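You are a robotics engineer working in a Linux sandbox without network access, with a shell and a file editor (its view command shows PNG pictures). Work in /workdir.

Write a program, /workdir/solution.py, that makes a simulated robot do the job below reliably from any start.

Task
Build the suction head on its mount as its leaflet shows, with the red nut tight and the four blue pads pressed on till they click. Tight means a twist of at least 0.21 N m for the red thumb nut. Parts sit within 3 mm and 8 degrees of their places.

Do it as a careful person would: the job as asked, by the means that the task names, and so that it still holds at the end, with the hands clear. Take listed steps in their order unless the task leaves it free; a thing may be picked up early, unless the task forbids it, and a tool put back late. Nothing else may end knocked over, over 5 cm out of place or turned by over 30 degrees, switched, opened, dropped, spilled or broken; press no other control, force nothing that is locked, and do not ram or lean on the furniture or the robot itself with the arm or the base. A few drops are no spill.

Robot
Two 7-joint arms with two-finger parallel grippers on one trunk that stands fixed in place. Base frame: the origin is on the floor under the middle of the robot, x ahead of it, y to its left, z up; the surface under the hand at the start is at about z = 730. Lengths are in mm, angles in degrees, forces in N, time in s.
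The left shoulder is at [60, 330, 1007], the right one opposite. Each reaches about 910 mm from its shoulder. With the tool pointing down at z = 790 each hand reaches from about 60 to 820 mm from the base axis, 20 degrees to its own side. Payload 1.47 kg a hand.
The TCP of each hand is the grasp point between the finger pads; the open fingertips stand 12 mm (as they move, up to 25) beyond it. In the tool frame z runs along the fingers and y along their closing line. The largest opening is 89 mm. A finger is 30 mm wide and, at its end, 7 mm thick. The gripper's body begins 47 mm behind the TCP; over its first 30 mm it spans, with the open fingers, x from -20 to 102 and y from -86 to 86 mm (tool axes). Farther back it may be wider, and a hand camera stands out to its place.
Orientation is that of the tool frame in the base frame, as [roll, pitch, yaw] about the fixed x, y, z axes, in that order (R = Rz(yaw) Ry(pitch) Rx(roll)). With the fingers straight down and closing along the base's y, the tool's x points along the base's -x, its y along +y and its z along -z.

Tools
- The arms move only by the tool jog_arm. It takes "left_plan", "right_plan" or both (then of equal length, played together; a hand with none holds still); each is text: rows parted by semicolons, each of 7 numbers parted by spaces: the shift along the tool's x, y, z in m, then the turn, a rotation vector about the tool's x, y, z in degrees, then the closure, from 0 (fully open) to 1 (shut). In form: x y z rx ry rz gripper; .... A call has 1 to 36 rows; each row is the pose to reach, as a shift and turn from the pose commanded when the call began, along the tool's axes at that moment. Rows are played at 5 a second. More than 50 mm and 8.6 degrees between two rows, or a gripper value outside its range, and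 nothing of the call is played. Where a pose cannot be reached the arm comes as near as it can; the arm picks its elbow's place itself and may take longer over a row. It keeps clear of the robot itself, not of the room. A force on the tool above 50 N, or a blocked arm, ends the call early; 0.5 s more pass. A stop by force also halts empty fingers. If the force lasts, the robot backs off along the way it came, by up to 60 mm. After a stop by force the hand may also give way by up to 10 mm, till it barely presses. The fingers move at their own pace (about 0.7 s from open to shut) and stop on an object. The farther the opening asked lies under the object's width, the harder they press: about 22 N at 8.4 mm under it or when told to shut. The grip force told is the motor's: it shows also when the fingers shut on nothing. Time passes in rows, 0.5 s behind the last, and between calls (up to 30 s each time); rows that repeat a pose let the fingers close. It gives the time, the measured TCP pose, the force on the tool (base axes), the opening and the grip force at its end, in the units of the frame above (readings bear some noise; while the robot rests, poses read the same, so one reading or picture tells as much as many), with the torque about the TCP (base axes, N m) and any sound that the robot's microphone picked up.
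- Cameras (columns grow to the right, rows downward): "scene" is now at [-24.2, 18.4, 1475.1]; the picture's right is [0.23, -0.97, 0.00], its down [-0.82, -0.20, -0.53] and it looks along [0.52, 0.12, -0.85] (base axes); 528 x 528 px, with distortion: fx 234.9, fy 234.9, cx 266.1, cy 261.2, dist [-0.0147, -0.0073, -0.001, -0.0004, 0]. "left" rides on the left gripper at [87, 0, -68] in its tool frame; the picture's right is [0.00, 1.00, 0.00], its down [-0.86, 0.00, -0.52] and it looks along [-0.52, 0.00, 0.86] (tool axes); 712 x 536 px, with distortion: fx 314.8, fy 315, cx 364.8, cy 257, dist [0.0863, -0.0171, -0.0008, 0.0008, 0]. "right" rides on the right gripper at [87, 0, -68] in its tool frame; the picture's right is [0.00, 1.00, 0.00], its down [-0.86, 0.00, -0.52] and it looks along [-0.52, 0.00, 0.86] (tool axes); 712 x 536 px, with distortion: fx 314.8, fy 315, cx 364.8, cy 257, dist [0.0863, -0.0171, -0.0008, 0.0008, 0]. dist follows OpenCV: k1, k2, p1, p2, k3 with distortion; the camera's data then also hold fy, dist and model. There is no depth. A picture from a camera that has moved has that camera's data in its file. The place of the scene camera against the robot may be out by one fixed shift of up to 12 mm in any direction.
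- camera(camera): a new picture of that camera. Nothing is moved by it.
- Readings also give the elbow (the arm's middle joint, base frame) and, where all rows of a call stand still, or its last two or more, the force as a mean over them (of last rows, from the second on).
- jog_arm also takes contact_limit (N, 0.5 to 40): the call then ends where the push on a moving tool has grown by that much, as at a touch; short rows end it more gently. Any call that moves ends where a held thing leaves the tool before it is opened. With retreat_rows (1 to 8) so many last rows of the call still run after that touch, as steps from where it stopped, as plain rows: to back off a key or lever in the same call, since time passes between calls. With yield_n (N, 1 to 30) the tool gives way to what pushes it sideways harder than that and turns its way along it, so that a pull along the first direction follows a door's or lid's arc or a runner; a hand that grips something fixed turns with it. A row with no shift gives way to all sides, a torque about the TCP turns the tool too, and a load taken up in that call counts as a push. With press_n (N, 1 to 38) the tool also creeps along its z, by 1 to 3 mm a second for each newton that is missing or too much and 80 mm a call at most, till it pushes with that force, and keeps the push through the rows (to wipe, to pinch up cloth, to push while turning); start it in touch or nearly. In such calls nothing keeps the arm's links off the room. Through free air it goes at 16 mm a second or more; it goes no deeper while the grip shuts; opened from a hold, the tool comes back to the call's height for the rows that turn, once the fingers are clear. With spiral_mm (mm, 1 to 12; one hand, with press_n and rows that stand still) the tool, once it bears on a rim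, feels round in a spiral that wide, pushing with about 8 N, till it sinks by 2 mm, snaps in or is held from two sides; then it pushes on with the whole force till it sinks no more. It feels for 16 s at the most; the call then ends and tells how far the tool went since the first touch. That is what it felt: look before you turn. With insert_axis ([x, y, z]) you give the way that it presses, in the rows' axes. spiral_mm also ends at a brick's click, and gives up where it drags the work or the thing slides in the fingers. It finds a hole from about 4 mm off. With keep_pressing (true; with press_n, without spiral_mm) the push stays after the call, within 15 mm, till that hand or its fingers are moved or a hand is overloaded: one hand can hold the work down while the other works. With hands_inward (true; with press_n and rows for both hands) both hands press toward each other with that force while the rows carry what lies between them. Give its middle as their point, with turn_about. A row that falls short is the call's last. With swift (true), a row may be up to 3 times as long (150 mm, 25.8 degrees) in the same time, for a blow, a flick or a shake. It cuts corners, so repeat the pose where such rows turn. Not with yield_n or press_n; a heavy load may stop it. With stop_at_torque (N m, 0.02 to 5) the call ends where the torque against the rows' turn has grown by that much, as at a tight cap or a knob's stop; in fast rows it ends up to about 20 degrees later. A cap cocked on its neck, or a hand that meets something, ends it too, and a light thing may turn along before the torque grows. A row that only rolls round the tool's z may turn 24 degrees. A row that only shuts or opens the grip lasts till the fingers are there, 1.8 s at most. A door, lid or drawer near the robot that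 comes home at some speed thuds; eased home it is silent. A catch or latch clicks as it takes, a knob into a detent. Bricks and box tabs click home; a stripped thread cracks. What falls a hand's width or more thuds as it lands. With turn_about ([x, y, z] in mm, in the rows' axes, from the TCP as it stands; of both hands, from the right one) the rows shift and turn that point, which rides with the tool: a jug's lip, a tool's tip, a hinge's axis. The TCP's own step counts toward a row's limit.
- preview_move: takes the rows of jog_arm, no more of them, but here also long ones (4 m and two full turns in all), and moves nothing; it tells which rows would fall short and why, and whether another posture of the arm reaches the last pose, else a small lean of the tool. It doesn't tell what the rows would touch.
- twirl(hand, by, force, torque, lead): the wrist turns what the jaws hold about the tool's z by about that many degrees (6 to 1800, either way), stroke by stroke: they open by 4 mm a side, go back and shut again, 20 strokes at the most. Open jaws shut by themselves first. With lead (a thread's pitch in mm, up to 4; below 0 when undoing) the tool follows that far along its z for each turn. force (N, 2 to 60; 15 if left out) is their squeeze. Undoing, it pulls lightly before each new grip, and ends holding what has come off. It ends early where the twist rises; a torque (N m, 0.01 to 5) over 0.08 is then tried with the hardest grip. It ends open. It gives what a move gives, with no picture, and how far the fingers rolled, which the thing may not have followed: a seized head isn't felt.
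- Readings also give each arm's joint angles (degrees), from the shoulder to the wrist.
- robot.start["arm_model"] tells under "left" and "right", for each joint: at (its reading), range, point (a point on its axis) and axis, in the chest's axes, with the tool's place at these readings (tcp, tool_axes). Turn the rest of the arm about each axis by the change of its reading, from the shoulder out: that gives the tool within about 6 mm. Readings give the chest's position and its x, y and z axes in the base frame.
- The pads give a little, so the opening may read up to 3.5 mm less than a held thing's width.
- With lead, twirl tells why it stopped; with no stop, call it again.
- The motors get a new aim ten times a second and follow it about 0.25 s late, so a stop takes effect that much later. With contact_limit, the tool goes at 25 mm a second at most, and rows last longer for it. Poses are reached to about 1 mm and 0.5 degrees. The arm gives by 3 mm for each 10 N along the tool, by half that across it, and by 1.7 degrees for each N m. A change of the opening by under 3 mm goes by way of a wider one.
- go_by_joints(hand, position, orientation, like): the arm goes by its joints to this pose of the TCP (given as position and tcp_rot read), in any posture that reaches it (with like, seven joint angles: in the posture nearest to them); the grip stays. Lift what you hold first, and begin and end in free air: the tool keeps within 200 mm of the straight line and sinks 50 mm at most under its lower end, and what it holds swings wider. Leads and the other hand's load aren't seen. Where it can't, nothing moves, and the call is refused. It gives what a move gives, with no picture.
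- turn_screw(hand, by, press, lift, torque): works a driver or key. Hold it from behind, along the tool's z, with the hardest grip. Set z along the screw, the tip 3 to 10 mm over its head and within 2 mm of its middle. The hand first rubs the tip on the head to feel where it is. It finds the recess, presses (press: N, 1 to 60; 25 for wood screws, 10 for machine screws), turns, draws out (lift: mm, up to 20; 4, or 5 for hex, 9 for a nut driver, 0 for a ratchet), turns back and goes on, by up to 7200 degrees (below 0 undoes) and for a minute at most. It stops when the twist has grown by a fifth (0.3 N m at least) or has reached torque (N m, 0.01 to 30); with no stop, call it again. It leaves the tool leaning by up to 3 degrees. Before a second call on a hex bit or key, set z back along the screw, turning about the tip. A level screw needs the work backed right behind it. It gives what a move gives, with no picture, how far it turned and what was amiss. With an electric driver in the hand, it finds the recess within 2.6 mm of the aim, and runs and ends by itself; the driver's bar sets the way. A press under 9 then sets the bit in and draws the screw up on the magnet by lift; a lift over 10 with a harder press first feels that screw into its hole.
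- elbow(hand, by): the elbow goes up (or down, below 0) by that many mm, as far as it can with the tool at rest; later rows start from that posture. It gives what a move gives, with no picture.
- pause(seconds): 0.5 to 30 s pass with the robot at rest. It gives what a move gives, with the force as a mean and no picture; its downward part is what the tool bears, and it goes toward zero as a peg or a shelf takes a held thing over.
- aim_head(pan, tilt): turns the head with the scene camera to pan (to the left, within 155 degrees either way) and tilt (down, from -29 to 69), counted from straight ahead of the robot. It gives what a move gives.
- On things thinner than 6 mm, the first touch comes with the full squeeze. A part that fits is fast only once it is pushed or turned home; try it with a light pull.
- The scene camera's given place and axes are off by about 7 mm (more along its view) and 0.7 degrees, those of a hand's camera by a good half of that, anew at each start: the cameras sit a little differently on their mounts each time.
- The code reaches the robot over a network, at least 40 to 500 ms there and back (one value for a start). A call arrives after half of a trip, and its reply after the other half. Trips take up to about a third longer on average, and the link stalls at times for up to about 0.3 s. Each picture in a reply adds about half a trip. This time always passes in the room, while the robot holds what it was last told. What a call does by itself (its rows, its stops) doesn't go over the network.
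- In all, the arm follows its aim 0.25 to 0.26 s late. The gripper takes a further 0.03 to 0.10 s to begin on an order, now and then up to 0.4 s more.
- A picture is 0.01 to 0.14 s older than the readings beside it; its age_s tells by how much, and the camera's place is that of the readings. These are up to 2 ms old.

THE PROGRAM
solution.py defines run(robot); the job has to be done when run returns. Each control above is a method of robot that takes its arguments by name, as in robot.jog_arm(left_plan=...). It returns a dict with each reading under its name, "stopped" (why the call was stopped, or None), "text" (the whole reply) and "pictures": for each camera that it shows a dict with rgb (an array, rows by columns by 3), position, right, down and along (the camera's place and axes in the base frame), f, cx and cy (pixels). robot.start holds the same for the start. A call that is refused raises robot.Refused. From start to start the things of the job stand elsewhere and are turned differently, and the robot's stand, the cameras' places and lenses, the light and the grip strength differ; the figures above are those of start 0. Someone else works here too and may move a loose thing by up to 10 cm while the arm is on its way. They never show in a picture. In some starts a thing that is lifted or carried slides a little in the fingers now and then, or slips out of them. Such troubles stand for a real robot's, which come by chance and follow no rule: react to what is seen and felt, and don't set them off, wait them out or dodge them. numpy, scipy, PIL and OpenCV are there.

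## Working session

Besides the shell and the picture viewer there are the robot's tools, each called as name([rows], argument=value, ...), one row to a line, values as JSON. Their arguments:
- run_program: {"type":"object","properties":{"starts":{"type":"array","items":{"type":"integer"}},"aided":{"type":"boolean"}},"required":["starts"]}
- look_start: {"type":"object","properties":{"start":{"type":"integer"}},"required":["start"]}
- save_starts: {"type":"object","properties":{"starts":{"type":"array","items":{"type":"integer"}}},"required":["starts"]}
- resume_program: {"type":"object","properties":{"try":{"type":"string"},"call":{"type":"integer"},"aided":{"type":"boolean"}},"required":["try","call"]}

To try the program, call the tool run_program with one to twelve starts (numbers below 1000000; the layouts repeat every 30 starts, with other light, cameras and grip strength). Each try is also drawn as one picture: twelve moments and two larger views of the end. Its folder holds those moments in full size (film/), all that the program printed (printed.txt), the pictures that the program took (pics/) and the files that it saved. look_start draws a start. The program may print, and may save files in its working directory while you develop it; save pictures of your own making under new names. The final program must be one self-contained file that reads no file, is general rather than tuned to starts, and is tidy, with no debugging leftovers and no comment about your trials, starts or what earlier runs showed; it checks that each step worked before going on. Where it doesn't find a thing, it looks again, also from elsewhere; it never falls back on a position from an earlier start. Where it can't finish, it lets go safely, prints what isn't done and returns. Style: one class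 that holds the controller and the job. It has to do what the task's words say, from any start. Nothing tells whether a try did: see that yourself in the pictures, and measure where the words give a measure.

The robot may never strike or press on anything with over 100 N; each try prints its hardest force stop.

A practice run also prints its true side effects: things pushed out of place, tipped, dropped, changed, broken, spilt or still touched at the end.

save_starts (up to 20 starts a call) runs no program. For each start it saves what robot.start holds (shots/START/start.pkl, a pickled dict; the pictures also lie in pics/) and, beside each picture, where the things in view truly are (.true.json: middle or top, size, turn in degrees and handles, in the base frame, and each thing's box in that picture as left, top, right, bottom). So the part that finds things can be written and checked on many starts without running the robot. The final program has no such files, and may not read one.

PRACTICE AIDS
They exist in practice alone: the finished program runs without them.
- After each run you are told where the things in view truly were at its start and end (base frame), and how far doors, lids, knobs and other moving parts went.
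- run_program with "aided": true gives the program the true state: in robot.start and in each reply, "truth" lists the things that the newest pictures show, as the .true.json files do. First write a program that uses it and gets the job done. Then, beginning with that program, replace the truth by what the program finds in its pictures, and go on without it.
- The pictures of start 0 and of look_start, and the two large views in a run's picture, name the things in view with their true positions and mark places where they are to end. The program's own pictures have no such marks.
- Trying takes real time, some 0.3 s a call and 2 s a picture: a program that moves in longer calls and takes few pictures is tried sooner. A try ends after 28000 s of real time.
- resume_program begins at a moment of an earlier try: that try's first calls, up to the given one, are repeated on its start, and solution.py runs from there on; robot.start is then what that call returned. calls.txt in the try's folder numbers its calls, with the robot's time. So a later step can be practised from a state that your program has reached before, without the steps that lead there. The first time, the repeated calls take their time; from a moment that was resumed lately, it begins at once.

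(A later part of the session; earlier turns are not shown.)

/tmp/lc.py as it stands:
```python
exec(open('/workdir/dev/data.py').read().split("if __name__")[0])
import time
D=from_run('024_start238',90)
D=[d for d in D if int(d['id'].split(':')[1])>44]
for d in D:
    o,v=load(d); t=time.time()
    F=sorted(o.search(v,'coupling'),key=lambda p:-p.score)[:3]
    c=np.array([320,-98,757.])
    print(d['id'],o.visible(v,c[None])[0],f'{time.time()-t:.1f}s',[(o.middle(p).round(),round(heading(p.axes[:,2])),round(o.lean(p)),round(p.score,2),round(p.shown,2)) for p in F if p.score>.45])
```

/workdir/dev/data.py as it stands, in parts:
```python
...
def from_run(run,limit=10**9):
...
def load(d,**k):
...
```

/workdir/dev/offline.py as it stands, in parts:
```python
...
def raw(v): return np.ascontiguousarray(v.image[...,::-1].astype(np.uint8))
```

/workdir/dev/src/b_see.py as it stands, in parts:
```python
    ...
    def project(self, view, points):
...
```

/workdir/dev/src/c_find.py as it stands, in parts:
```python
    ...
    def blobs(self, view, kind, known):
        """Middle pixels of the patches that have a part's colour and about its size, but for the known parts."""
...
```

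```bash
cd /workdir; cat dev/src/e_job.py
```

```text
    # ------------------------------------------------------------------ taking stock

    def wanted(self):
        """The kinds of the parts still to be built in, one entry a part."""
        return ORDER[len(self.built):]

    def missing(self, kind):
        """Whether fewer loose parts of a kind are known than are still needed."""
        return sum(part.kind == kind for part in self.parts) < self.wanted().count(kind)

    def others(self, part):
        """The parts that stand round a part."""
        return [other for other in self.parts + self.built if self.apart(other, part) > 10]

    def survey(self, sideways=0.0):
        """Looks over the bench with both hands, and lists the loose parts and the boards."""
        for hand in HANDS:
            self.rise(hand, TRAVEL + 40)
        self.overview = []
        for ahead, tilt in ((320, 17), (460, 17), (600, 24)):
            self.move(*[self.goal(hand, [ahead + sideways / 2, (175 + sideways) * side, TABLE + 280], sideways / 3 * side, tilt)
                        for hand, side in zip(HANDS, (1, -1))], opening=89, hold=2)
            self.overview += [self.look(hand) for hand in HANDS]
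        if self.mount is None:
            self.leaflet = self.area = None
            self.mount = next(iter(self.detect(self.overview, ["mount"])), None)
            if self.mount is None:
                return
        self.leaflet = self.leaflet or self.find_leaflet(self.overview)
        wanted = self.wanted()
        found = [part for part in self.detect(self.overview, sorted(set(wanted))) if 35 < self.apart(part, self.mount) < 520]
        self.parts = [part for kind in sorted(set(wanted)) for part in [p for p in found if p.kind == kind][:wanted.count(kind)]]
        wood = []
        for view in self.overview:
            colours, valid, places = self.from_above(view, self.mount.place + UP * 8, 400, 4.0)
            mask = self.tinted("wood", cv2.cvtColor(colours / 255, cv2.COLOR_RGB2HSV)) & valid & (self.before_leaflet(places) > 10)
            wood.append(cv2.morphologyEx(mask.astype(np.uint8), cv2.MORPH_OPEN, np.ones((5, 5))))
        self.boards = places[::2, ::2][np.any(wood, axis=0)[::2, ::2]]

    def take_stock(self):
        """Surveys, from other places if need be, till the mount, the leaflet and all parts are found."""
        for sideways in (0.0, 70.0, -45.0):
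            self.survey(sideways)
            if self.leaflet is not None and len(self.parts) == len(self.wanted()):
                break
        if self.mount is None:
            raise Setback("the mount was not found")
        if self.area is None:
            self.area = cv2.convexHull(np.array([part.place[:2] for part in [self.mount, *self.parts]], np.float32))

    def calibrate(self, hand):
        """Finds how the camera truly sits on the hand, from views all round the mount."""
        views = [view for view in self.overview if view.hand == hand]
        bearing = self.bearing(hand, self.mount.place)
        for wrist, tilt in ((-115, 0), (-55, 32), (0, -8), (55, 32), (115, 0)):
            axes = tool_axes(bearing + wrist, tilt)
            sight = axes @ [-0.42, 0, 0.91]
            lens = axes @ self.cameras[hand].place
            place = self.mount.place - lens + sight * (TRAVEL - 15 + lens[2] - TABLE) / sight[2]
            goal = self.within_reach(hand, place, bearing + wrist, tilt)
            if not self.is_blocked(goal):
                self.travel(goal)
                views.append(self.look(hand))
        mount = Record(kind="mount", place=self.mount.place.copy(), axes=self.mount.axes)
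        parts = [mount] + [part for part in self.parts if part.axes[2, 2] > 0.99]
        spreads = [(8, 8, 5 if part.kind in RESTS else 0.15, 0.01, 0.01, 0.01 if part.kind in TINTS else 4) for part in parts]
        self.fit(parts, views, spreads, (14, 12, 10, 8, 6, 4, 3, 2, 2), calibrate=hand)
        if mount.score < 0.6 or np.median([part.score for part in parts if part.shown]) < 0.65:
            self.cameras[hand].error, self.mount = np.zeros(7), next(iter(self.mounts.values()), None)
            raise Setback(f"the {hand} camera could not be calibrated")
        self.mount = self.mounts[hand] = mount

    def prepare(self):
        """Takes stock, and calibrates both cameras while the mount is still bare."""
        self.take_stock()
        for hand in sorted(HANDS, key=lambda hand: -np.linalg.norm(SHOULDERS[hand] - self.mount.place)):
            if hand not in self.mounts:
                self.calibrate(hand)

    def confirm(self, part, hand, yaw):
        """Takes a close look at a part; tells whether it and its neighbours are still as they were listed."""
        if self.apart(part, self.mount) < SHADOW and "cross" not in self.wanted():
            bearing = self.bearing(hand, part.place)
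            yaw = bearing + np.clip(wrap(heading(part.place - self.mount.place) - bearing), -120, 120)
        self.travel(self.within_reach(hand, np.r_[self.middle(part)[:2], TRAVEL], yaw, 0), opening=self.span(part) + 18)
        view = self.look(hand)
        found = [new for new in self.detect([view], sorted(set(self.wanted()))) if 35 < self.apart(new, self.mount) < 520]
        unseen, strays, unchanged = list(self.parts), [], False
        for new in found:
            old = next((old for old in unseen if old.kind == new.kind and self.apart(old, new) < 15), None)
            if old is None:
                strays.append(new)
                continue
            unseen = [other for other in unseen if other is not old]
            if old is part:
                unchanged = self.apart(old, new) < 12 and abs(old.axes[2, 2] - new.axes[2, 2]) < 0.3
                old.place, old.axes = new.place, old.axes if hasattr(part, "skew") and unchanged else new.axes
        gone = [part] if any(old is part for old in unseen) else []
        for new in (new for new in strays if new.score > 0.75):
            alike = [old for old in unseen if old.kind == new.kind and self.apart(old, new) < 130]
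            if self.missing(new.kind):
                self.parts.append(new)
            elif alike:
                gone.append(min(alike, key=lambda old: (old is not part, self.apart(old, new))))
                self.parts.append(new)
                unchanged = False
        self.parts = [old for old in self.parts if not any(old is other for other in gone)]
        return unchanged

    # ------------------------------------------------------------------ handling parts

    def pick(self, part, goal):
        """Grips a part and lifts it; tells whether it is held."""
        hand, width, now = goal.hand, self.span(part), self.pose(goal.hand)
        back = -goal.axes[:, 2] if self.lowest(part) < TABLE + 5 else UP      # off a peg it has to go straight up
        entry = self.goal(hand, goal.place + ENTRY * back, goal.yaw, goal.tilt)
        if np.hypot(now.yaw - goal.yaw, now.tilt - goal.tilt) > 5 or np.linalg.norm((now.place - entry.place)[:2]) > 8:
            self.travel(self.goal(hand, entry.place, goal.yaw, goal.tilt, height=max(TRAVEL, entry.place[2])), width + 18)
        self.retreat = None if self.move(entry, step=5, opening=width + 18, hold=0, limit=6) else entry
        if not self.retreat or not self.settle(goal, within=0.8) or self.move(goal, step=4, limit=6):
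            self.blocked.append(goal)
            raise Setback(f"the fingers met something on the way to the {part.kind}")
        reading = self.grip(hand, 0)
        if part.kind == "coupling" and self.lean(part) <= 20 and width - 3 < reading < 1.5 * width + 1:
            # Fingers that rest on the square's corners stand wider than on its flats.
            skew = np.degrees(np.arcsin(min(reading / width / np.sqrt(2), 1))) - 45 if reading > width + 0.7 else 0
            before = getattr(part, "skew", 90.0)
            part.skew = np.copysign(skew, before if skew < abs(before) else -before)
            part.axes = turn("z", goal.yaw + part.skew)
            if skew:
                self.grip(hand, width + 18)
                self.back_out()
                return False
        if abs(reading - width) > (3 if self.lean(part) <= 20 else 12):
            raise Setback(f"the fingers did not close on the {part.kind}")
        now = self.pose(hand)
        self.held = self.hold(part, now, reading)
        self.held.offset[1] -= ((self.middle(part) - now.place) @ now.axes)[1]
        self.parts = [other for other in self.parts if other is not part]
        self.back_out()
        return True

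    def back_out(self):
        """Takes the hand back along its fingers, to where it can rise freely."""
        entry, self.retreat = self.retreat, None
        if entry:
            self.move(entry, step=10, hold=0)

    def carried(self):
        """The held part, where it now is."""
        now = self.pose(self.held.hand)
        return Record(kind=self.held.kind, place=now.place + now.axes @ self.held.offset, axes=now.axes @ self.held.axes)

    def check_hold(self):
        """Measures how the part sits in the fingers, and gives the picture."""
        view, now, fits = self.look(self.held.hand), self.pose(self.held.hand), []
        for ahead, down, pivot in ((0, 0, 0), (0, 6, 0), (6, 0, 0), (-6, 0, 0), (0, 0, 14), (0, 0, -14), (0, 12, 0)):
            part, swing = self.carried(), Rotation.from_rotvec(now.axes[:, 1] * np.radians(pivot)).as_matrix()
            pinch = now.place + now.axes[:, 2] * (fingertip(self.held.width) - GRIPS[part.kind][2])
            part.place, part.axes = pinch + swing @ (part.place - pinch) + now.axes @ [ahead, 0, down], swing @ part.axes
            self.fit([part], [view], [(3, 1, 3, 0.3, 2, 2 if part.kind == "cross" else 0.01)], (16, 12, 8, 6, 4, 3, 2, 2), now.axes)
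            fits.append(part)
            if part.score > 0.75:
                break
        part = max(fits, key=lambda part: part.score + 0.08 * (part is fits[0]))
        if part.score > 0.5:
            self.held.offset, self.held.axes = (part.place - now.place) @ now.axes, now.axes.T @ part.axes
        return view

    def release(self):
        """Lets go of the held part and lifts the hand clear of it."""
        self.ease(self.held.hand)
        held, self.held = self.held, None
        self.grip(held.hand, held.width + 15)
        self.rise(held.hand, self.pose(held.hand).place[2] + 25, step=10)

    def free_spots(self, near):
        """Bare places on the bench from which a part can be built in later, nearest first."""
        room = 0
        for view in self.overview:
            colours, valid, places = self.from_above(view, self.mount.place, 400, 2.5)
            bare = valid & (cv2.Canny(cv2.medianBlur(colours.astype(np.uint8), 5), 60, 90) == 0)
            room = np.maximum(room, 2.5 * cv2.distanceTransform(bare.astype(np.uint8), cv2.DIST_L2, 5))
        radius = 68 if self.held.kind == "cross" else max(r for r, _ in PROFILES[self.held.kind])
        spots = places[::6, ::6][room[::6, ::6] > radius + 10] * [1, 1, 0] + UP * TABLE
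        columns = self.columns(self.parts)
        gaps = (np.linalg.norm(spots[:, None, :2] - columns[:, :2], axis=2) - columns[:, 2]).min(axis=1) - radius
        ranked, builders = [], self.builders()
        for spot, gap in zip(spots, gaps):
            inside = cv2.pointPolygonTest(self.area, tuple(spot[:2]), True)
            distance = np.linalg.norm((spot - self.mount.place)[:2])
            stretch = min(self.stretch(hand, spot + UP * (TRAVEL - TABLE), tool_axes(0, 0)) for hand in builders)
            if gap > 12 and inside > -15 and distance > 135 and stretch < 605:
                cramped = np.maximum([45 - gap, 130 - self.before_leaflet(spot), 170 - distance, stretch - 520], 0) @ [5, 4, 2, 2]
                ranked.append((np.linalg.norm((spot - near)[:2]) + cramped, spot))
        return [spot for _, spot in sorted(ranked, key=lambda pair: pair[0])]

    def set_down(self):
        """Puts the held part on a bare place, as near to upright as the wrist allows."""
        held, hand = self.held, self.held.hand
        self.rise(hand)
        self.check_hold()
        tilt = np.clip(self.upright_tilt(held), *TILTS)
        for spot in self.free_spots(self.pose(hand).place)[:60]:
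            goals = []
            for yaw in range(0, 360, 15):
                axes = tool_axes(yaw, tilt)
                part = Record(kind=held.kind, place=axes @ held.offset, axes=axes @ held.axes)
                goals.append(self.goal(hand, spot - np.r_[self.middle(part)[:2], self.lowest(part)], yaw, tilt))
            goal = self.best_pose(goals, held.width, held.width + 15, self.parts + self.built)
            if goal:
                break
        else:
            goal = self.goal(hand, held.pose.place, held.pose.yaw, held.pose.tilt)
        self.travel(self.goal(hand, goal.place, goal.yaw, goal.tilt, height=max(TRAVEL, goal.place[2] + 105)))
        self.move(self.goal(hand, height=goal.place[2] + 35), hold=0)
        self.move(self.goal(hand, height=goal.place[2] + 5), step=5, limit=5)
        self.move(self.goal(hand, height=goal.place[2] - 4), step=2, limit=3)
        part = self.carried()
        if self.lean(part) < 30 or self.lean(part) > 150 and part.kind != "pad":
            part.place, part.axes = np.r_[self.middle(part)[:2], TABLE], turn("z", heading(part.axes[:, 0]))
        self.parts.append(part)
        self.release()
        return part

    def fetch(self, part, aside=False, seen_by=None):
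        """Picks up this part, or its like, ready to be built in; or only moves it aside.

        A part that cannot go straight onto the mount from where it lies is first set down anew.
        """
        kind, doubted = part.kind, None
        for _ in range(24):
            if not any(part is other for other in self.parts):
                if aside:
                    return
                part, seen_by = self.choose(kind), None
            direct = None if aside else self.plan_grasp(part, self.others(part), True)
            goal = direct or self.plan_grasp(part, self.others(part), False)
            if goal is None and not aside and self.clear_round(part):
                continue
            goal = goal or self.plan_grasp(part, self.others(part), False, margin=-5)
            if goal is None:
                raise Setback(f"the {kind} cannot be gripped where it is")
            if goal.hand != seen_by and self.apart(part, self.mount) > 10:
                # A part that the close look misses is still taken if a new survey shows it at the same place.
                shown_again = doubted is not None and doubted is not part and self.apart(part, doubted) < 6
                seen_by = goal.hand if shown_again or self.confirm(part, goal.hand, goal.yaw) else None
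                doubted = None if seen_by else part
            elif self.pick(part, goal):
                if direct:
                    return
                part, seen_by = self.set_down(), None
                if aside:
                    return
        raise Setback(f"the {kind} could not be picked up")

    def choose(self, kind):
        """The loose part of a kind that is best taken next."""
        if self.missing(kind):
            self.take_stock()
        alike = sorted((part for part in self.parts if part.kind == kind), key=lambda part: self.apart(part, self.mount))
        if not alike:
            raise Setback(f"no {kind} was found")
        near = [part for part in alike if self.apart(part, self.mount) < SHADOW]
        return next((part for parts, direct in ((near, False), (alike, True), (alike, False)) for part in parts
                     if self.plan_grasp(part, self.others(part), direct)), alike[0])

    def clear_round(self, part):
        """Moves aside a neighbour that keeps the fingers from a part; tells whether there was one."""
        if self.plan_grasp(part, self.built, False):
            for other in sorted(self.parts, key=lambda other: self.apart(other, part)):
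                if other is not part and self.apart(other, part) < 130 and self.plan_grasp(other, self.others(other), False):
                    self.fetch(other, aside=True)
                    return True
        return False

    def make_way(self):
        """Moves aside the parts that the growing stack would put out of the fingers' reach."""
        step, cross = len(self.built), ORDER.index("cross")
        for part in list(self.parts):
            if step <= cross and part.kind != ORDER[step] and self.apart(part, self.mount) < 170:
                own = len(ORDER) - 1 - ORDER[::-1].index(part.kind)
                stack = [self.seated(coming) for coming in range(own if step == cross else min(own, cross))]
                staying = [other for other in self.parts if other is not part and other.kind in ORDER[own:]]
                now, later = self.plan_grasp(part, self.others(part), False), self.plan_grasp(part, stack + staying, False, margin=4)
                if now and (later is None or abs(later.tilt) > max(abs(now.tilt), 8)):
                    self.fetch(part, aside=True)
```

```bash
cd /workdir; cat dev/src/f_build.py; cat dev/dbg.py dev/rundbg.py dev/run.py dev/near.py dev/mk.py
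```

```text
    # ------------------------------------------------------------------ building

    def seated(self, step, hand=None):
        """The part of a step as it is to sit, by one hand's measure."""
        kind, height, _ = STEPS[step]
        base = self.mounts.get(hand, self.mount)
        place = base.place
        if kind == "pad":
            base = next((part for part in self.built if part.kind == "cross"), base)
            place = base.place + base.axes @ NIPPLES[step - ORDER.index("pad")]
        return Record(kind=kind, place=np.r_[place[:2], TABLE + height], axes=base.axes)

    def hover(self, hand, yaw, tilt=0.0):
        """Goes to where the camera sees the whole stack."""
        height = TRAVEL + 30 * (len(self.built) >= ORDER.index("pad"))
        self.travel(self.within_reach(hand, np.r_[self.mount.place[:2], height], yaw, tilt))

    def insert(self, seat, feelers):
        """Lowers the held part onto its seat. Where it meets a rim, it tries the next shift and turn."""
        hand, slide = seat.hand, STEPS[len(self.built)][2]
        level = slide
        for shift, twist in feelers:
            self.settle(self.goal(hand, seat.place + shift + UP * (level + 2), seat.yaw + twist, seat.tilt))
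            level, before = self.pose(hand).place[2] - seat.place[2], np.inf
            while level < before - 4:
                self.move(self.goal(hand, height=seat.place[2] - 5), step=3.0 if level > 30 else 1.6, limit=4)
                level, before = self.pose(hand).place[2] - seat.place[2], level
                if level < min(5.0, slide / 2):
                    return True
                self.aims[hand].place = self.pose(hand).place + 0.12 * np.array(self.state[hand + "_contact_force"])
        self.move(self.goal(hand, height=seat.place[2] + slide + 8), step=4, hold=0)
        return False

    def put_on(self):
        """Takes the held part to its seat, and lets go of it there."""
        hand, kind = self.held.hand, self.held.kind
        seat = self.plan_seat(self.held) or self.aims[hand]
        for radius, count in ((0.0, 1), (1.0, 5), (2.0, 9)):
            self.hover(hand, seat.yaw, seat.tilt)
            view = self.check_hold()
            if kind == "pad":
                self.fit([self.built[ORDER.index("cross")]], [view], [(1, 1, 0.3, 0.2, 0.2, 4)])
            seat, self.clicked = self.plan_seat(self.held), False
            if seat is None:
                raise Setback(f"the {kind} cannot be put on as it is held")
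            feelers = [(shift, 0.0) for shift in [np.zeros(3), *circle(radius, 0, count)]]
            if kind in KEYED:
                feelers[1:1] = [(np.zeros(3), side * (3.0 + 2.5 * radius)) for side in (1, -1)]
            now = self.pose(hand)
            if np.linalg.norm((now.place - seat.place)[:2]) > 3 or abs(now.yaw - seat.yaw) > 10:
                self.move(self.goal(hand, seat.place, seat.yaw, seat.tilt, height=TRAVEL))
            if self.insert(seat, feelers):
                break
        else:
            raise Setback(f"the {kind} would not go onto its seat")
        if kind == "pad" and not self.clicked:
            self.move(self.goal(hand, self.pose(hand).place, height=seat.place[2] - 8), step=1.2, limit=8)
        self.placed = True
        self.release()

    def working_hand(self):
        """The hand that is nearest to the present seat, of those that reach it."""
        return min(self.builders(), key=lambda hand: np.linalg.norm(self.pose(hand).place - self.mount.place))

    def inspect(self):
        """The part of the present step as it is seen on its seat or on its way down to it, or None."""
        hand, slide = self.working_hand(), STEPS[len(self.built)][2]
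        for wrist in (None, 60, -60):
            bearing = self.bearing(hand, self.mount.place)
            self.hover(hand, np.clip(self.aims[hand].yaw, bearing - 110, bearing + 110) if wrist is None else bearing + wrist)
            view, target, fits = self.look(hand), self.seated(len(self.built), hand), []
            for above in np.arange(0, slide + 4, 8.0):
                part = Record(kind=target.kind, place=target.place + UP * above, axes=target.axes)
                self.fit([part], [view], [(1, 1, 4, 0.01, 0.01, 3 if part.kind == "cross" else 0.01)])
                part.gap = part.place[2] - target.place[2]
                part.score -= 0.25 * (part.gap > 12)
                fits.append(part)
            part = max(fits, key=lambda part: part.score)
            if part.score > 0.45 and self.apart(part, target) < 3.5 + 0.2 * abs(part.gap) and part.gap > -4:
                return part
        return None

    def tighten(self):
        """Runs the nut down its thread, till the wrist feels well over the twist asked for."""
        hand = self.working_hand()
        nut = self.seated(len(self.built), hand)
        goal = self.grasp(nut, hand, self.bearing(hand, nut.place), 0)
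        height = goal.place[2] + THREAD / 2
        if np.linalg.norm((self.pose(hand).place - goal.place)[:2]) > 5:
            self.travel(self.goal(hand, goal.place, goal.yaw, 0, height=TRAVEL))
        self.move(self.goal(hand, goal.place, goal.yaw, 0, height=height + 25), opening=GRIPS["nut"][0] + 16, hold=0)
        for torque in (0.3, 0.3, 0.3, 0.3, 0.26, 0.24):
            if not self.settle(self.goal(hand, goal.place, goal.yaw, 0, height=height), within=0.6):
                raise Setback("the fingers met something on the way to the nut")
            self.state = self.robot.twirl(hand=hand, by=1800, lead=PITCH, torque=torque)
            self.aims[hand], self.openings[hand] = self.pose(hand), self.state[hand + "_grip_width"]
            height = max(self.aims[hand].place[2], goal.place[2])
            if "torque asked" in self.state["text"]:
                return
        raise Setback("the nut did not get tight")

    def push_home(self):
        """Presses the pad on its nipple with the shut fingertips."""
        hand = self.working_hand()
        top = self.seated(len(self.built), hand).place + UP * (PROFILES["pad"][-1][1] + fingertip(0))
        self.travel(self.goal(hand, top, self.bearing(hand, top), 0, height=TRAVEL), opening=0)
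        self.settle(self.goal(hand, top + UP * 13), within=1.0)
        for force in (6, 12):
            if not self.clicked:
                self.move(self.goal(hand, top - UP * 12), step=1.5, limit=force)
        self.ease(hand)
        self.rise(hand, step=10)

    def build_step(self):
        """Builds in the next part of the leaflet, and checks that it sits."""
        kind = ORDER[len(self.built)]
        if not self.placed:
            self.make_way()
            self.fetch(self.choose(kind))
            self.put_on()
        for _ in range(3):
            if kind == "nut":
                self.tighten()
            if kind == "pad" and not self.clicked:
                self.push_home()
            part = self.inspect()
            if part is None:
                self.take_stock()
                self.placed = self.missing(kind)
                if not self.placed:
                    break
            if part is None or part.gap < 4:
                self.built.append(self.seated(len(self.built)))
                self.placed = False
                return
            if kind != "nut":
                self.parts, self.placed = [*self.parts, part], False
                self.fetch(part, seen_by=self.working_hand())
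                self.put_on()
        raise Setback(f"the {kind} is not on its seat")

    def free_hands(self):
        """Lifts the hands clear of the work, and sets down what they hold."""
        if self.held:
            self.rise(self.held.hand, step=10)
            self.set_down()
        for hand in HANDS:
            if self.pose(hand).place[2] < TRAVEL - 10:
                self.grip(hand, max(self.openings[hand], self.state[hand + "_grip_width"] + 8))
                self.back_out()
                self.rise(hand, step=10)

    def recover(self):
        """Finds out how things stand after a setback."""
        self.free_hands()
        if not self.placed:
            self.survey()
            if self.missing(ORDER[len(self.built)]):
                self.placed, self.clicked = self.inspect() is not None, False

    def build(self):
        """Does the whole job, going on after setbacks, and says what is left undone."""
        setbacks, unsure = 0, False
        while self.wanted() and setbacks < 12:
            try:
                if len(self.mounts) < len(HANDS):
                    self.prepare()
                elif unsure:
                    self.recover()
                unsure = False
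                self.build_step()
            except (Setback, self.robot.Refused) as trouble:
                setbacks, unsure = setbacks + 1, True
                self.say(f"Setback: {trouble}")
        for _ in range(3):
            try:
                self.free_hands()
                for hand in HANDS:
                    self.rise(hand)
                    self.move(self.parking(hand), hold=0)
                break
            except (Setback, self.robot.Refused) as trouble:
                self.say(f"Setback: {trouble}")
        self.say("Not done: " + ", ".join(self.wanted()) if self.wanted() else "The suction head is built.")

    @staticmethod
    def say(text):
        print(text)
import pickle,time,traceback
np.set_printoptions(precision=2,suppress=True,linewidth=200)
LOG=open('log.txt','w')
def log(*a):
    print(*a,file=LOG,flush=True)
class Spy:
    def __init__(s,r):
        s.r=r; s.start=r.start; s.Refused=r.Refused; s.n=0; s.last=r.start; s.truth=r.start.get('truth')
        if not all(h in (r.start.get('pictures') or {}) for h in HANDS):
            s.start=dict(r.start,pictures={h:r.camera(camera=h)['pictures'][h] for h in HANDS})
    def __getattr__(s,name):
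        def call(**kw):
            if s.last['t']>1900: raise RuntimeError('too long')
            s.n+=1; L=getattr(s.r,name)(**kw)
            if 'truth' in L: s.truth=L['truth']
            if name=='camera':
                pickle.dump({'pictures':{h:{k:v for k,v in p.items() if k!='rgb'} for h,p in L['pictures'].items()},'truth':L.get('truth'),'last':{k:v for k,v in s.last.items() if k not in('pictures','truth','text')},'err':{h:c.error.copy() for h,c in s.b.cameras.items()},'mem':{k:getattr(s.b,k) for k in ('parts','built','mount','leaflet','held','mounts','boards')},'cams':{h:vars(c).copy() for h,c in s.b.cameras.items()}},open(f'v{s.n:03d}.pkl','wb'))
                log(f'{s.n} camera',kw['camera']); return L
            if name=='preview_move': return L
            s.last=L
            hs=[h for h in HANDS if h+'_plan' in kw or kw.get('hand')==h]
            x=[l[:150] for l in L['text'].split('\n') if not l.startswith(('left_','right_','chest','head','t:')) and 'joints allow' not in l]
            for h in hs:
                p=s.b.aims[h]
                log(f"{s.n} {name[:3]} {h[0]} t{L['t']} at",L[h+'_position'],'err',(np.array(L[h+'_position'])+UP*s.b.cameras[h].error[6]-p.place).round(1),f'y{p.yaw:.0f} t{p.tilt:.0f}','j7',L[h+'_joint angles'][6],'F',L[h+'_contact_force'],'w',L[h+'_grip_width'],*([f"lim{kw['contact_limit']}"] if 'contact_limit' in kw else []),*x)
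            return L
        return call
def pp(p): return f"{p.kind} {p.place.round(2)} yaw {heading(p.axes[:,0]):.1f} lean {np.degrees(np.arccos(np.clip(p.axes[2,2],-1,1))):.1f} s{getattr(p,'score',-1):.2f}"
class Debug(Builder):
    def __init__(s,robot):
        s.lastfit=None; spy=Spy(robot); spy.b=s; super().__init__(spy)
    def tru(s,kind,near):
        T=s.robot.truth or []; T=T.get('things',[]) if isinstance(T,dict) else T
        name={'nut':'red thumb','filter':'white filter','seal':'orange seal','pad':'suction pad'}.get(kind,kind)
        T=sorted([t for t in T if name in t['name']],key=lambda t:np.linalg.norm(np.array(t['centre'])-near))[:1]
        return [(t['centre'],t['yaw'],t['tilt']) for t in T]
    def survey(s,*a):
        super().survey(*a); log('SURVEY',s.mount and pp(s.mount),s.leaflet and (s.leaflet.foot,heading(s.leaflet.away),s.leaflet.ends),len(s.boards)); [log('   ',pp(p),s.tru(p.kind,p.place)) for p in s.parts]
    def calibrate(s,h):
        try: super().calibrate(h)
        finally: e=s.cameras[h].error; log('CALIB',h,e[:3],np.degrees(e[3:6]),e[6:],pp(s.mount))
    def confirm(s,part,hand,yaw):
        a=pp(part); r=super().confirm(part,hand,yaw); log('CONFIRM',r,a,'->',pp(part),s.tru(part.kind,part.place),len(s.parts)); return r
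    def detect(s,views,kinds):
        F=super().detect(views,kinds)
        if len(views)==1: log('   seen',[f'{p.kind} {p.place[0]:.0f},{p.place[1]:.0f},{p.place[2]:.0f} {p.score:.2f}'+('' if p.axes[2,2]>.99 else f' up{p.axes[2,2]:.1f}') for p in F])
        return F
    def fit(s,parts,*a,**k):
        super().fit(parts,*a,**k); s.lastfit=max([parts[0]]+([s.lastfit] if s.lastfit else []),key=lambda p:p.score)
    def check_hold(s):
        s.lastfit=None; o=s.held.offset.copy(); v=super().check_hold(); c=s.carried()
        log('HOLD',s.held.kind,o,'->',s.held.offset,f'tilt {s.upright_tilt(s.held):.1f} score {s.lastfit.score:.2f}','mid',s.middle(c),s.tru(c.kind,c.place)); return v
    def inspect(s):
        s.lastfit=None; r=super().inspect(); t=s.seated(len(s.built)); log('INSPECT',r if r is None else round(r.gap,1),pp(s.lastfit),'want',t.place,s.tru(t.kind,t.place)); return r
    def insert(s,seat,feelers):
        n=s.robot.n; r=super().insert(seat,feelers); log('INSERT',s.held.kind,r,'calls',s.robot.n-n,'rel',s.pose(seat.hand).place-seat.place,'clicked',s.clicked); return r
    def build_step(s):
        k=s.wanted()[0]; log('STEP',len(s.built),k,'t',s.state['t']); super().build_step()
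    def set_down(s):
        p=super().set_down(); log('SETDOWN',pp(p)); return p
    def say(s,*a): log('##',f't{s.state["t"]:.0f} step{len(s.built)}',*a)
def run(robot):
    b=Debug(robot)
    try: b.build()
    except Exception: log('## CRASH',traceback.format_exc())
    print(''.join(l[:230]+('' if len(l)<=230 else '\n') for l in open('log.txt') if l.startswith('##') or l.startswith('  File') or 'Error' in l))
def run(robot):
    Builder(robot).build()
class Near(Debug):
    spot=None; done=False
    def free_spots(s,near):
        return [s.spot] if s.spot is not None else super().free_spots(near)
    def make_way(s):
        if len(s.built)!=5: return super().make_way()
        if s.done: return
        s.done=True; rng=np.random.default_rng(int(s.mount.place[0]*1000))
        todo=[p for p in s.parts if p.kind=='nut']+[p for p in s.parts if p.kind=='pad' and p.axes[2,2]>.9][:2]
        for p in todo:
            for _ in range(200):
                spot=np.r_[s.mount.place[:2],TABLE]+turn('z',rng.uniform(0,360))[:,0]*rng.uniform(60,88)
                c=s.columns([q for q in s.parts if q is not p])
                q=Record(kind=p.kind,place=spot,axes=np.eye(3))
                g=s.plan_grasp(p,s.others(p),False)
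                if (np.hypot(*(c[:,:2]-spot[:2]).T)-c[:,2]).min()>17 and all(s.apart(q,o)>65 for o in s.parts if o is not p) and g and \
                   s.best_pose([s.grasp(q,g.hand,y,g.tilt) for y in range(0,360,15)],30,45,s.others(p),margin=5): break
            s.spot=spot; s.say('TEST put',p.kind,(spot-s.mount.place).round()); s.fetch(p,aside=True); s.spot=None
def run(robot):
    b=Near(robot)
    try: b.build()
    except Exception: log('## CRASH',traceback.format_exc())
    print(''.join(l[:230]+('' if len(l)<=230 else '\n') for l in open('log.txt') if l.startswith('##') or l.startswith('  File') or 'Error' in l))
import glob,sys
src=''.join(open(f).read() for f in sorted(glob.glob('/workdir/dev/src/*.py')))
for f in sys.argv[1:]: src+='\n\n'+open(f).read()
open('/workdir/solution.py','w').write(src); compile(src,'solution.py','exec'); print(len(src.split('\n')),'lines')
```

```bash
cd /workdir; python3 dev/mk.py dev/run.py; cat dev/data.py dev/offline.py dev/ev.py; ls runs | tail -30; python3 /tmp/lc.py
```

```text
1263 lines
exec(open('/workdir/dev/offline.py').read())
import json,re,os
from layouts import layout,K
NAME={n:k for k,n in K.items()}
def pics_of(run):
    d=f'/workdir/runs/{run}'
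    ns=sorted(int(os.path.basename(f)[1:-4]) for f in glob.glob(d+'/v*.pkl'))
    pics=sorted((f for f in glob.glob(d+'/pics/*.png') if not os.path.basename(f).startswith('000') and 'scene' not in f),key=lambda f:int(os.path.basename(f).split('_')[0]))
    return d,ns,pics[len(pics)-len(ns):]
def from_run(run,limit=10**9):
    d,ns,pics=pics_of(run); last=pickle.load(open(f'{d}/v{ns[-1]:03d}.pkl','rb')); L=open(d+'/log.txt').read(); out=[]
    m=re.search(r'SURVEY mount \[([^\]]*)\].*?array\(\[([^\]]*)\]\), np.float64\(([^)]*)\)',L)
    foot=np.array(eval(m[2])); a,b,_=turn('z',float(m[3])).T
    mount=np.array(re.findall(r'CALIB.*mount \[([^\]]*)\]',L)[-1].split(),float)
    lines=L.split('\n'); tag={}
    for i,l in enumerate(lines):
        q=re.match(r'(\d+) camera',l)
        if q:
            t=next((x.split()[0] for x in lines[i+1:] if re.match('[A-Z]{4}',x)),'END'); tag[int(q[1])]=t
    for n,f in zip(ns,pics):
        if n>limit: break
        r=pickle.load(open(f'{d}/v{n:03d}.pkl','rb')); h=list(r['pictures'])[0]; assert h in f
        if r['truth'] is None: continue
        out.append(dict(id=f'{run}:{n}',file=f,hand=h,pic=r['pictures'][h],last=r['last'],cams={k:dict(c,error=last['err'][k]) for k,c in r['cams'].items()},truth=r['truth'],mount=mount,leaflet=Record(foot=foot,away=a,along=b,ends=(-450,450)),tag=tag[n],cal=bool(last['err'][h].any())))
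    return out
def from_shot(i):
    S=pickle.load(open(f'/workdir/shots/{i}/start.pkl','rb')); out=[]; o=Off(); M=layout(i)[0]; o.mount=part('mount',[*M,730])
    last={k:v for k,v in S.items() if k not in('pictures','arm_model')}
    vs=[]
    for h in HANDS:
        p=S['pictures'][h]; tool=Rotation.from_euler('xyz',S[h+'_tcp_rot'],degrees=True).as_matrix()
        o.cameras[h]=Record(given=tool.T@np.array([p['right'],p['down'],p['along']]).T,place=tool.T@(np.array(p['position'])-S[h+'_position']),error=np.zeros(7))
        vs.append(o.make_view(h,p,S))
    lf=o.find_leaflet(vs)
    if lf is None or lf.foot[0]<M[0]+120: lf=Record(foot=np.r_[M[0]+200,M[1],730],away=np.array([1,0,0.]),along=np.array([0,1,0.]),ends=(-450,450))
    for h in HANDS:
        out.append(dict(id=f's{i}:{h}',file=f'/workdir/shots/{i}/pics/000_{h}.png',hand=h,pic={k:v for k,v in S['pictures'][h].items() if k!='rgb'},last=last,cams={k:vars(c) for k,c in o.cameras.items()},truth=json.load(open(f'/workdir/shots/{i}/pics/000_{h}.true.json'))['things'],mount=np.r_[M,730.],leaflet=lf,tag='START',cal=False))
    return out
def spoil(im,gain=1,blur=0,cast=(1,1,1)):
    im=im.astype(np.float32)
    if blur: im=cv2.GaussianBlur(im,(0,0),blur)
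    return np.clip(im*gain*np.array(cast),0,255).astype(np.uint8)
def load(d,**k):
    o=Off(); o.cameras={h:Record(**c) for h,c in d['cams'].items()}; o.leaflet=d['leaflet']; o.mount=part('mount',d['mount'],90)
    v=o.make_view(d['hand'],dict(d['pic'],rgb=spoil(cv2.imread(d['file'])[...,::-1],**k)),d['last']); v.last=d['last']
    v.things=[]
    for t in d['truth']:
        if t['name'] in NAME:
            k=NAME[t['name']]; up=t['tilt']<8; H={'coupling':86,'cross':22}.get(k,PROFILES[k][-1][1])
            p=part(k,np.array(t['centre'])-UP*H/2,t['yaw']); p.tilt=t['tilt']; p.centre=np.array(t['centre']); p.foot=t['foot_top_z'][0]
            if up and p.foot<732: p.place[2]=730
            near=np.linalg.norm((p.centre-d['mount'])[:2])
            p.state='loose' if p.foot<747 and near>35 else 'built' if near<4 and p.foot<818 or k=='pad' and 51<near<57 and p.foot<818 else 'held'
            v.things.append(p)
    o.built=[p for p in v.things if p.state=='built']
    return o,v
def dataset(): return pickle.load(open('/workdir/dev/data.pkl','rb'))
def get(id,**k): return load(next(d for d in dataset() if d['id']==id),**k)
if __name__=='__main__':
    D=from_run('017_start42',460)+from_run('017_start44')+from_run('017_start49')+from_run('017_start65',330)
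    for r in sys.argv[1:]: D+=from_run(r)
    for i in sorted(map(int,os.listdir('/workdir/shots'))): D+=from_shot(i)
    pickle.dump(D,open('/workdir/dev/data.pkl','wb'))
    import collections; print(collections.Counter((d['id'].split(':')[0][:12] if d['tag']!='START' else 's',d['tag']) for d in D))
import sys,pickle,glob,importlib.util,numpy as np,cv2
sys.path.insert(0,'/workdir/dev')
from mont import mont
np.set_printoptions(precision=2,suppress=True,linewidth=190)
src=open('/workdir/dev/src/a_head.py').read()+'class Builder:\n'+''.join(open(f).read() for f in sorted(glob.glob('/workdir/dev/src/[b-c]_*.py')))
exec(compile(src,'src','exec'))
class Off(Builder):
    def __init__(s,err=None):
        s.shapes=s.make_shapes(); s.leaflet=None; s.parts=[]; s.mount=None; s.built=[]
        s.cameras={h:Record(given=Rotation.from_euler('xyz',[-31.13,0,90],degrees=True).as_matrix(),place=np.array([86.6,0,-67.3]),error=np.zeros(7)) for h in HANDS}
        if err:
            for h,e in err.items(): s.cameras[h].error=np.r_[e[:3],np.radians(e[3:]),0]
    def load(s,f):
        r=pickle.load(open(f,'rb')); h=list(r['pictures'])[0]
        v=s.make_view(h,r['pictures'][h],r['last']); v.name=f; v.truth=r.get('truth'); return v
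    def draw(s,v,parts,half=None,k=3):
        im=np.ascontiguousarray(v.image[...,::-1].astype(np.uint8))
        o=np.zeros(2)
        if half:
            p=parts[0]; c=s.project(v,(p.place+p.axes[:,2]*PROFILES[p.kind][-1][1]/2)[None])[0].round(); o=c-half
            im=cv2.getRectSubPix(im,(2*half+1,2*half+1),tuple(c))
        im=cv2.resize(im,None,fx=k,fy=k,interpolation=cv2.INTER_CUBIC)
        for p in parts:
            P,uv,n,_,_=s.outline(v,p)
            if len(P)==0: continue
            e,ok=s.find_edges(v,p.kind,uv,n,2)
            for q,a,b in zip(uv,e,ok): cv2.circle(im,tuple(((q-o+.5)*k*16).astype(int).tolist()),20,(0,255,0) if b and abs(a)<1 else (255,0,255),-1,cv2.LINE_AA,4)
        return im[::-1,::-1]
CAM0={'left':[0.58,-3.77,0.54,0.11,0.13,-0.09],'right':[2.93,1.29,-6.39,-0.13,0.13,-0.17]}
def part(kind,place,yaw=0): return Record(kind=kind,place=np.array(place,float),axes=turn('z',yaw))
KIT=['coupling','seal','filter','sleeve','cross','nut','pad']
import os
def shot(run,n):
    """(Off, view) of camera call n of a try"""
    d=f'/workdir/runs/{run}'
    ns=sorted(int(os.path.basename(f)[1:-4]) for f in glob.glob(d+'/v*.pkl'))
    pics=sorted((f for f in glob.glob(d+'/pics/*.png') if not os.path.basename(f).startswith('000') and 'scene' not in f),key=lambda f:int(os.path.basename(f).split('_')[0]))
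    r=pickle.load(open(f'{d}/v{n:03d}.pkl','rb')); h=list(r['pictures'])[0]; f=pics[len(pics)-len(ns)+ns.index(n)]; assert h in f,(f,h)
    o=Off(); o.cameras={k:Record(**c) for k,c in r['cams'].items()}
    for k in o.cameras: o.cameras[k].error=r['err'][k]
    v=o.make_view(h,dict(r['pictures'][h],rgb=cv2.imread(f)[...,::-1]),r['last']); v.truth=r.get('truth'); v.name=f; v.last=r['last']
    if 'mem' in r: vars(o).update(r['mem'])
    return o,v
def raw(v): return np.ascontiguousarray(v.image[...,::-1].astype(np.uint8))
exec(open('/workdir/dev/data.py').read().split("if __name__")[0])
import multiprocessing as mp,time,collections
cv2.setNumThreads(1)
KINDS=sys.argv[1].split(',') if len(sys.argv)>1 and sys.argv[1]!='all' else KIT
SP=eval(sys.argv[2]) if len(sys.argv)>2 else {}
STEP=int(sys.argv[3]) if len(sys.argv)>3 else 1
def one(d):
    o,v=load(d,**SP); out=[]; t=time.process_time()
    kinds=[k for k in KINDS if d['tag']=='START' or sum(p.kind==k for p in o.built)<ORDER.count(k)]
    F=[f for f in o.detect([v],kinds) if 35<o.apart(f,o.mount)<520]; t=time.process_time()-t; used=set()
    for p in v.things:
        if p.state!='loose' or p.kind not in kinds: continue
        mid=o.middle(p) if p.tilt<8 else p.centre
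        f=min((f for f in F if f.kind==p.kind),key=lambda f:np.linalg.norm((o.middle(f)-mid)[:2]),default=None)
        e=np.linalg.norm((o.middle(f)-mid)[:2]) if f else 99
        r=max(a for a,_ in PROFILES[p.kind])+(35 if p.kind=='cross' else 2)
        vis=o.visible(v,np.vstack([circle(r,0),circle(r,PROFILES[p.kind][-1][1])])+p.place).mean()
        dist=np.linalg.norm(mid-o.eye(v)[0])
        if e<(12 if d['cal'] else 22):
            used.add(id(f)); lean=np.degrees(np.arccos(np.clip(f.axes[2,2],-1,1))); tl=p.tilt
            if p.kind!='pad': lean=min(lean,180-lean); tl=min(tl,180-tl)
            out.append(('ok' if abs(lean-tl)<30 else 'pose',p.kind,d['id'],d['tag'],mid,e if d['cal'] else np.nan,f.score,dist))
        elif vis>0.97 and dist<480: out.append(('miss',p.kind,d['id'],d['tag'],mid,e,0,dist))
    out+=[('false',f.kind,d['id'],d['tag'],o.middle(f),0,f.score,0) for f in F if id(f) not in used]
    return out,t
D=[d for d in dataset() if d['tag'] in('START','SURVEY','CONFIRM','CALIB')][::STEP]
with mp.Pool(2) as P: R=P.map(one,D,4)
print('views',len(D),'cpu/view',np.mean([t for _,t in R]).round(2)); R=[x for r,_ in R for x in r]
pickle.dump(R,open('/tmp/ev.pkl','wb'))
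for k in KINDS:
    ok=[x for x in R if x[0]=='ok' and x[1]==k]
    print(k,dict(collections.Counter(x[0] for x in R if x[1]==k)),'err',np.nanpercentile([x[5] for x in ok],[50,95,100]).round(1),'score',np.percentile([x[6] for x in ok],[2,10,50]).round(2),'false',sorted([round(float(x[6]),2) for x in R if x[0]=='false' and x[1]==k])[::-1][:8])
021_start69
021_start71
021_start72
021_start73
021_start76
021_start82
021_start83
021_start86
021_start88
021_start89
021_start95
022_start181
022_start182
022_start183
022_start184
022_start187
022_start188
022_start190
022_start195
022_start196
022_start197
022_start203
022_start209
023_start16
024_start214
024_start220
024_start226
024_start227
024_start233
024_start238
024_start238:45 True 0.6s []
024_start238:46 True 0.4s [(array([ 373., -332.,  740.]), -148, 0, np.float64(0.45), np.float64(1.0))]
024_start238:48 False 0.9s []
024_start238:49 True 0.9s [(array([ 344., -110.,  740.]), 162, 0, np.float64(0.62), np.float64(1.0))]
024_start238:51 False 0.9s [(array([569., 372., 740.]), 66, 0, np.float64(0.56), np.float64(0.81)), (array([482., 301., 740.]), 149, 0, np.float64(0.52), np.float64(0.79))]
024_start238:52 True 0.8s [(array([ 523., -297.,  740.]), -145, 0, np.float64(0.66), np.float64(1.0)), (array([ 554., -159.,  740.]), 137, 0, np.float64(0.6), np.float64(1.0)), (array([426., -43., 740.]), 21, 0, np.float64(0.56), np.float64(0.74))]
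024_start238:55 True 0.4s [(array([ 340., -108.,  740.]), -12, 0, np.float64(0.53), np.float64(1.0))]
024_start238:57 True 0.5s [(array([ 518., -287.,  740.]), -83, 0, np.float64(0.5), np.float64(1.0)), (array([ 330., -143.,  740.]), -111, 0, np.float64(0.46), np.float64(1.0))]
024_start238:59 True 0.8s []
024_start238:62 True 0.6s [(array([ 317., -105.,  740.]), 83, 0, np.float64(0.47), np.float64(1.0))]
024_start238:63 True 0.5s [(array([ 270., -131.,  740.]), -128, 0, np.float64(0.46), np.float64(1.0))]
024_start238:65 False 1.1s []
024_start238:66 True 1.0s [(array([ 344., -110.,  740.]), 130, 0, np.float64(0.63), np.float64(1.0))]
024_start238:68 False 0.9s [(array([573., 374., 740.]), 104, 0, np.float64(0.53), np.float64(1.0)), (array([483., 301., 740.]), 138, 0, np.float64(0.5), np.float64(0.85))]
024_start238:69 True 1.0s [(array([ 554., -158.,  740.]), 161, 0, np.float64(0.61), np.float64(1.0)), (array([ 523., -297.,  740.]), -147, 0, np.float64(0.58), np.float64(1.0)), (array([425., -42., 740.]), 43, 0, np.float64(0.49), np.float64(0.72))]
024_start238:71 False 0.8s []
024_start238:72 True 1.1s [(array([ 553., -160.,  740.]), -170, 0, np.float64(0.54), np.float64(1.0))]
024_start238:74 False 1.0s [(array([358., 588., 740.]), -174, 0, np.float64(0.45), np.float64(0.73))]
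024_start238:75 True 1.0s [(array([ 550., -160.,  740.]), -22, 0, np.float64(0.56), np.float64(1.0)), (array([308., -93., 740.]), -70, 0, np.float64(0.55), np.float64(1.0))]
024_start238:77 False 0.6s [(array([396., 477., 759.]), 92, 108, np.float64(0.48), np.float64(0.82)), (array([488., 292., 740.]), 70, 0, np.float64(0.47), np.float64(1.0)), (array([568., 292., 740.]), 83, 0, np.float64(0.47), np.float64(1.0))]
024_start238:78 False 0.8s [(array([ 553., -158.,  740.]), 149, 0, np.float64(0.57), np.float64(1.0)), (array([ 368., -118.,  759.]), 93, 106, np.float64(0.47), np.float64(0.48))]
024_start238:80 True 0.9s [(array([571., 370., 740.]), -159, 0, np.float64(0.58), np.float64(0.52)), (array([ 316., -113.,  740.]), 97, 0, np.float64(0.51), np.float64(1.0)), (array([483., 373., 740.]), -97, 0, np.float64(0.51), np.float64(1.0))]
024_start238:81 True 0.6s []
024_start238:83 True 1.1s [(array([487., 372., 740.]), -94, 0, np.float64(0.51), np.float64(1.0))]
024_start238:84 True 0.6s [(array([ 520., -295.,  740.]), -70, 0, np.float64(0.51), np.float64(1.0))]
024_start238:86 False 0.9s [(array([489., 305., 740.]), -138, 0, np.float64(0.67), np.float64(0.54)), (array([566., 373., 740.]), 93, 0, np.float64(0.67), np.float64(0.53)), (array([564., 301., 740.]), 42, 0, np.float64(0.51), np.float64(0.85))]
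024_start238:87 True 0.6s [(array([ 348., -107.,  740.]), 152, 0, np.float64(0.5), np.float64(1.0)), (array([ 552., -159.,  740.]), -20, 0, np.float64(0.46), np.float64(1.0))]
024_start238:89 True 0.5s [(array([ 315., -113.,  740.]), 42, 0, np.float64(0.5), np.float64(1.0))]
024_start238:90 True 0.6s [(array([ 373., -331.,  740.]), -178, 0, np.float64(0.5), np.float64(1.0))]
```

```bash
cd /workdir; cat > /tmp/v1.py <<'E'
exec(open('/workdir/dev/data.py').read().split("if __name__")[0])
D=from_run('024_start238',90)
ims=[]
for n in (45,46,49,52):
    d=next(d for d in D if d['id'].endswith(f':{n}'))
    o,v=load(d)
    c=o.project(v,np.array([[335,-115,752.]]))[0]
    im=cv2.getRectSubPix(raw(v),(200,200),tuple(c)); 
    m=cv2.getRectSubPix(np.uint8(v.hsv[...,2]<0.75*v.level)*255,(200,200),tuple(c))
    print(n,v.level,c, list(o.blobs(v,'coupling',[])))
    ims.append(np.vstack([cv2.resize(im,None,fx=2,fy=2,interpolation=cv2.INTER_CUBIC),cv2.resize(cv2.cvtColor(m,cv2.COLOR_GRAY2BGR),None,fx=2,fy=2)]))
cv2.imwrite('/tmp/a.png',np.hstack(ims))
E
python3 /tmp/v1.py
```

```text
45 0.5111811 [641.71 217.89] [(176.45101171458998, 145.8484203052893), (243.1822736813596, 61.69869320874805), (159.64146355927178, 58.40040324971831), (501.7978182719722, 16.590306185694804), (320.0340950308306, 139.3455446741627)]
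46 0.49625307 [312.12 222.08] [(310.9747006566242, 227.6404660744174), (514.8234079173839, 68.584165232358), (146.44699052856706, 13.264130766880537)]
49 0.51717186 [317.23 339.19] [(310.3782428602573, 344.65787370103914), (654.1562834510811, 250.4136159280668), (27.53418974976582, 307.7292921182925), (494.0228310502283, 217.93089802130896), (522.8566616136095, 167.30705743641568), (146.20617509648588, 151.3905139142799), (178.91495150224745, 153.78578187840074), (472.4445054945055, 143.27161172161172)]
52 0.51595557 [314.72 483.77] [(658.4515964240102, 467.1647509578544), (306.56830513027126, 491.6278807413376), (436.59699303263653, 344.56398973230654), (168.14606741573033, 313.2168271803103), (191.61004501303006, 299.8020611229567)]
```

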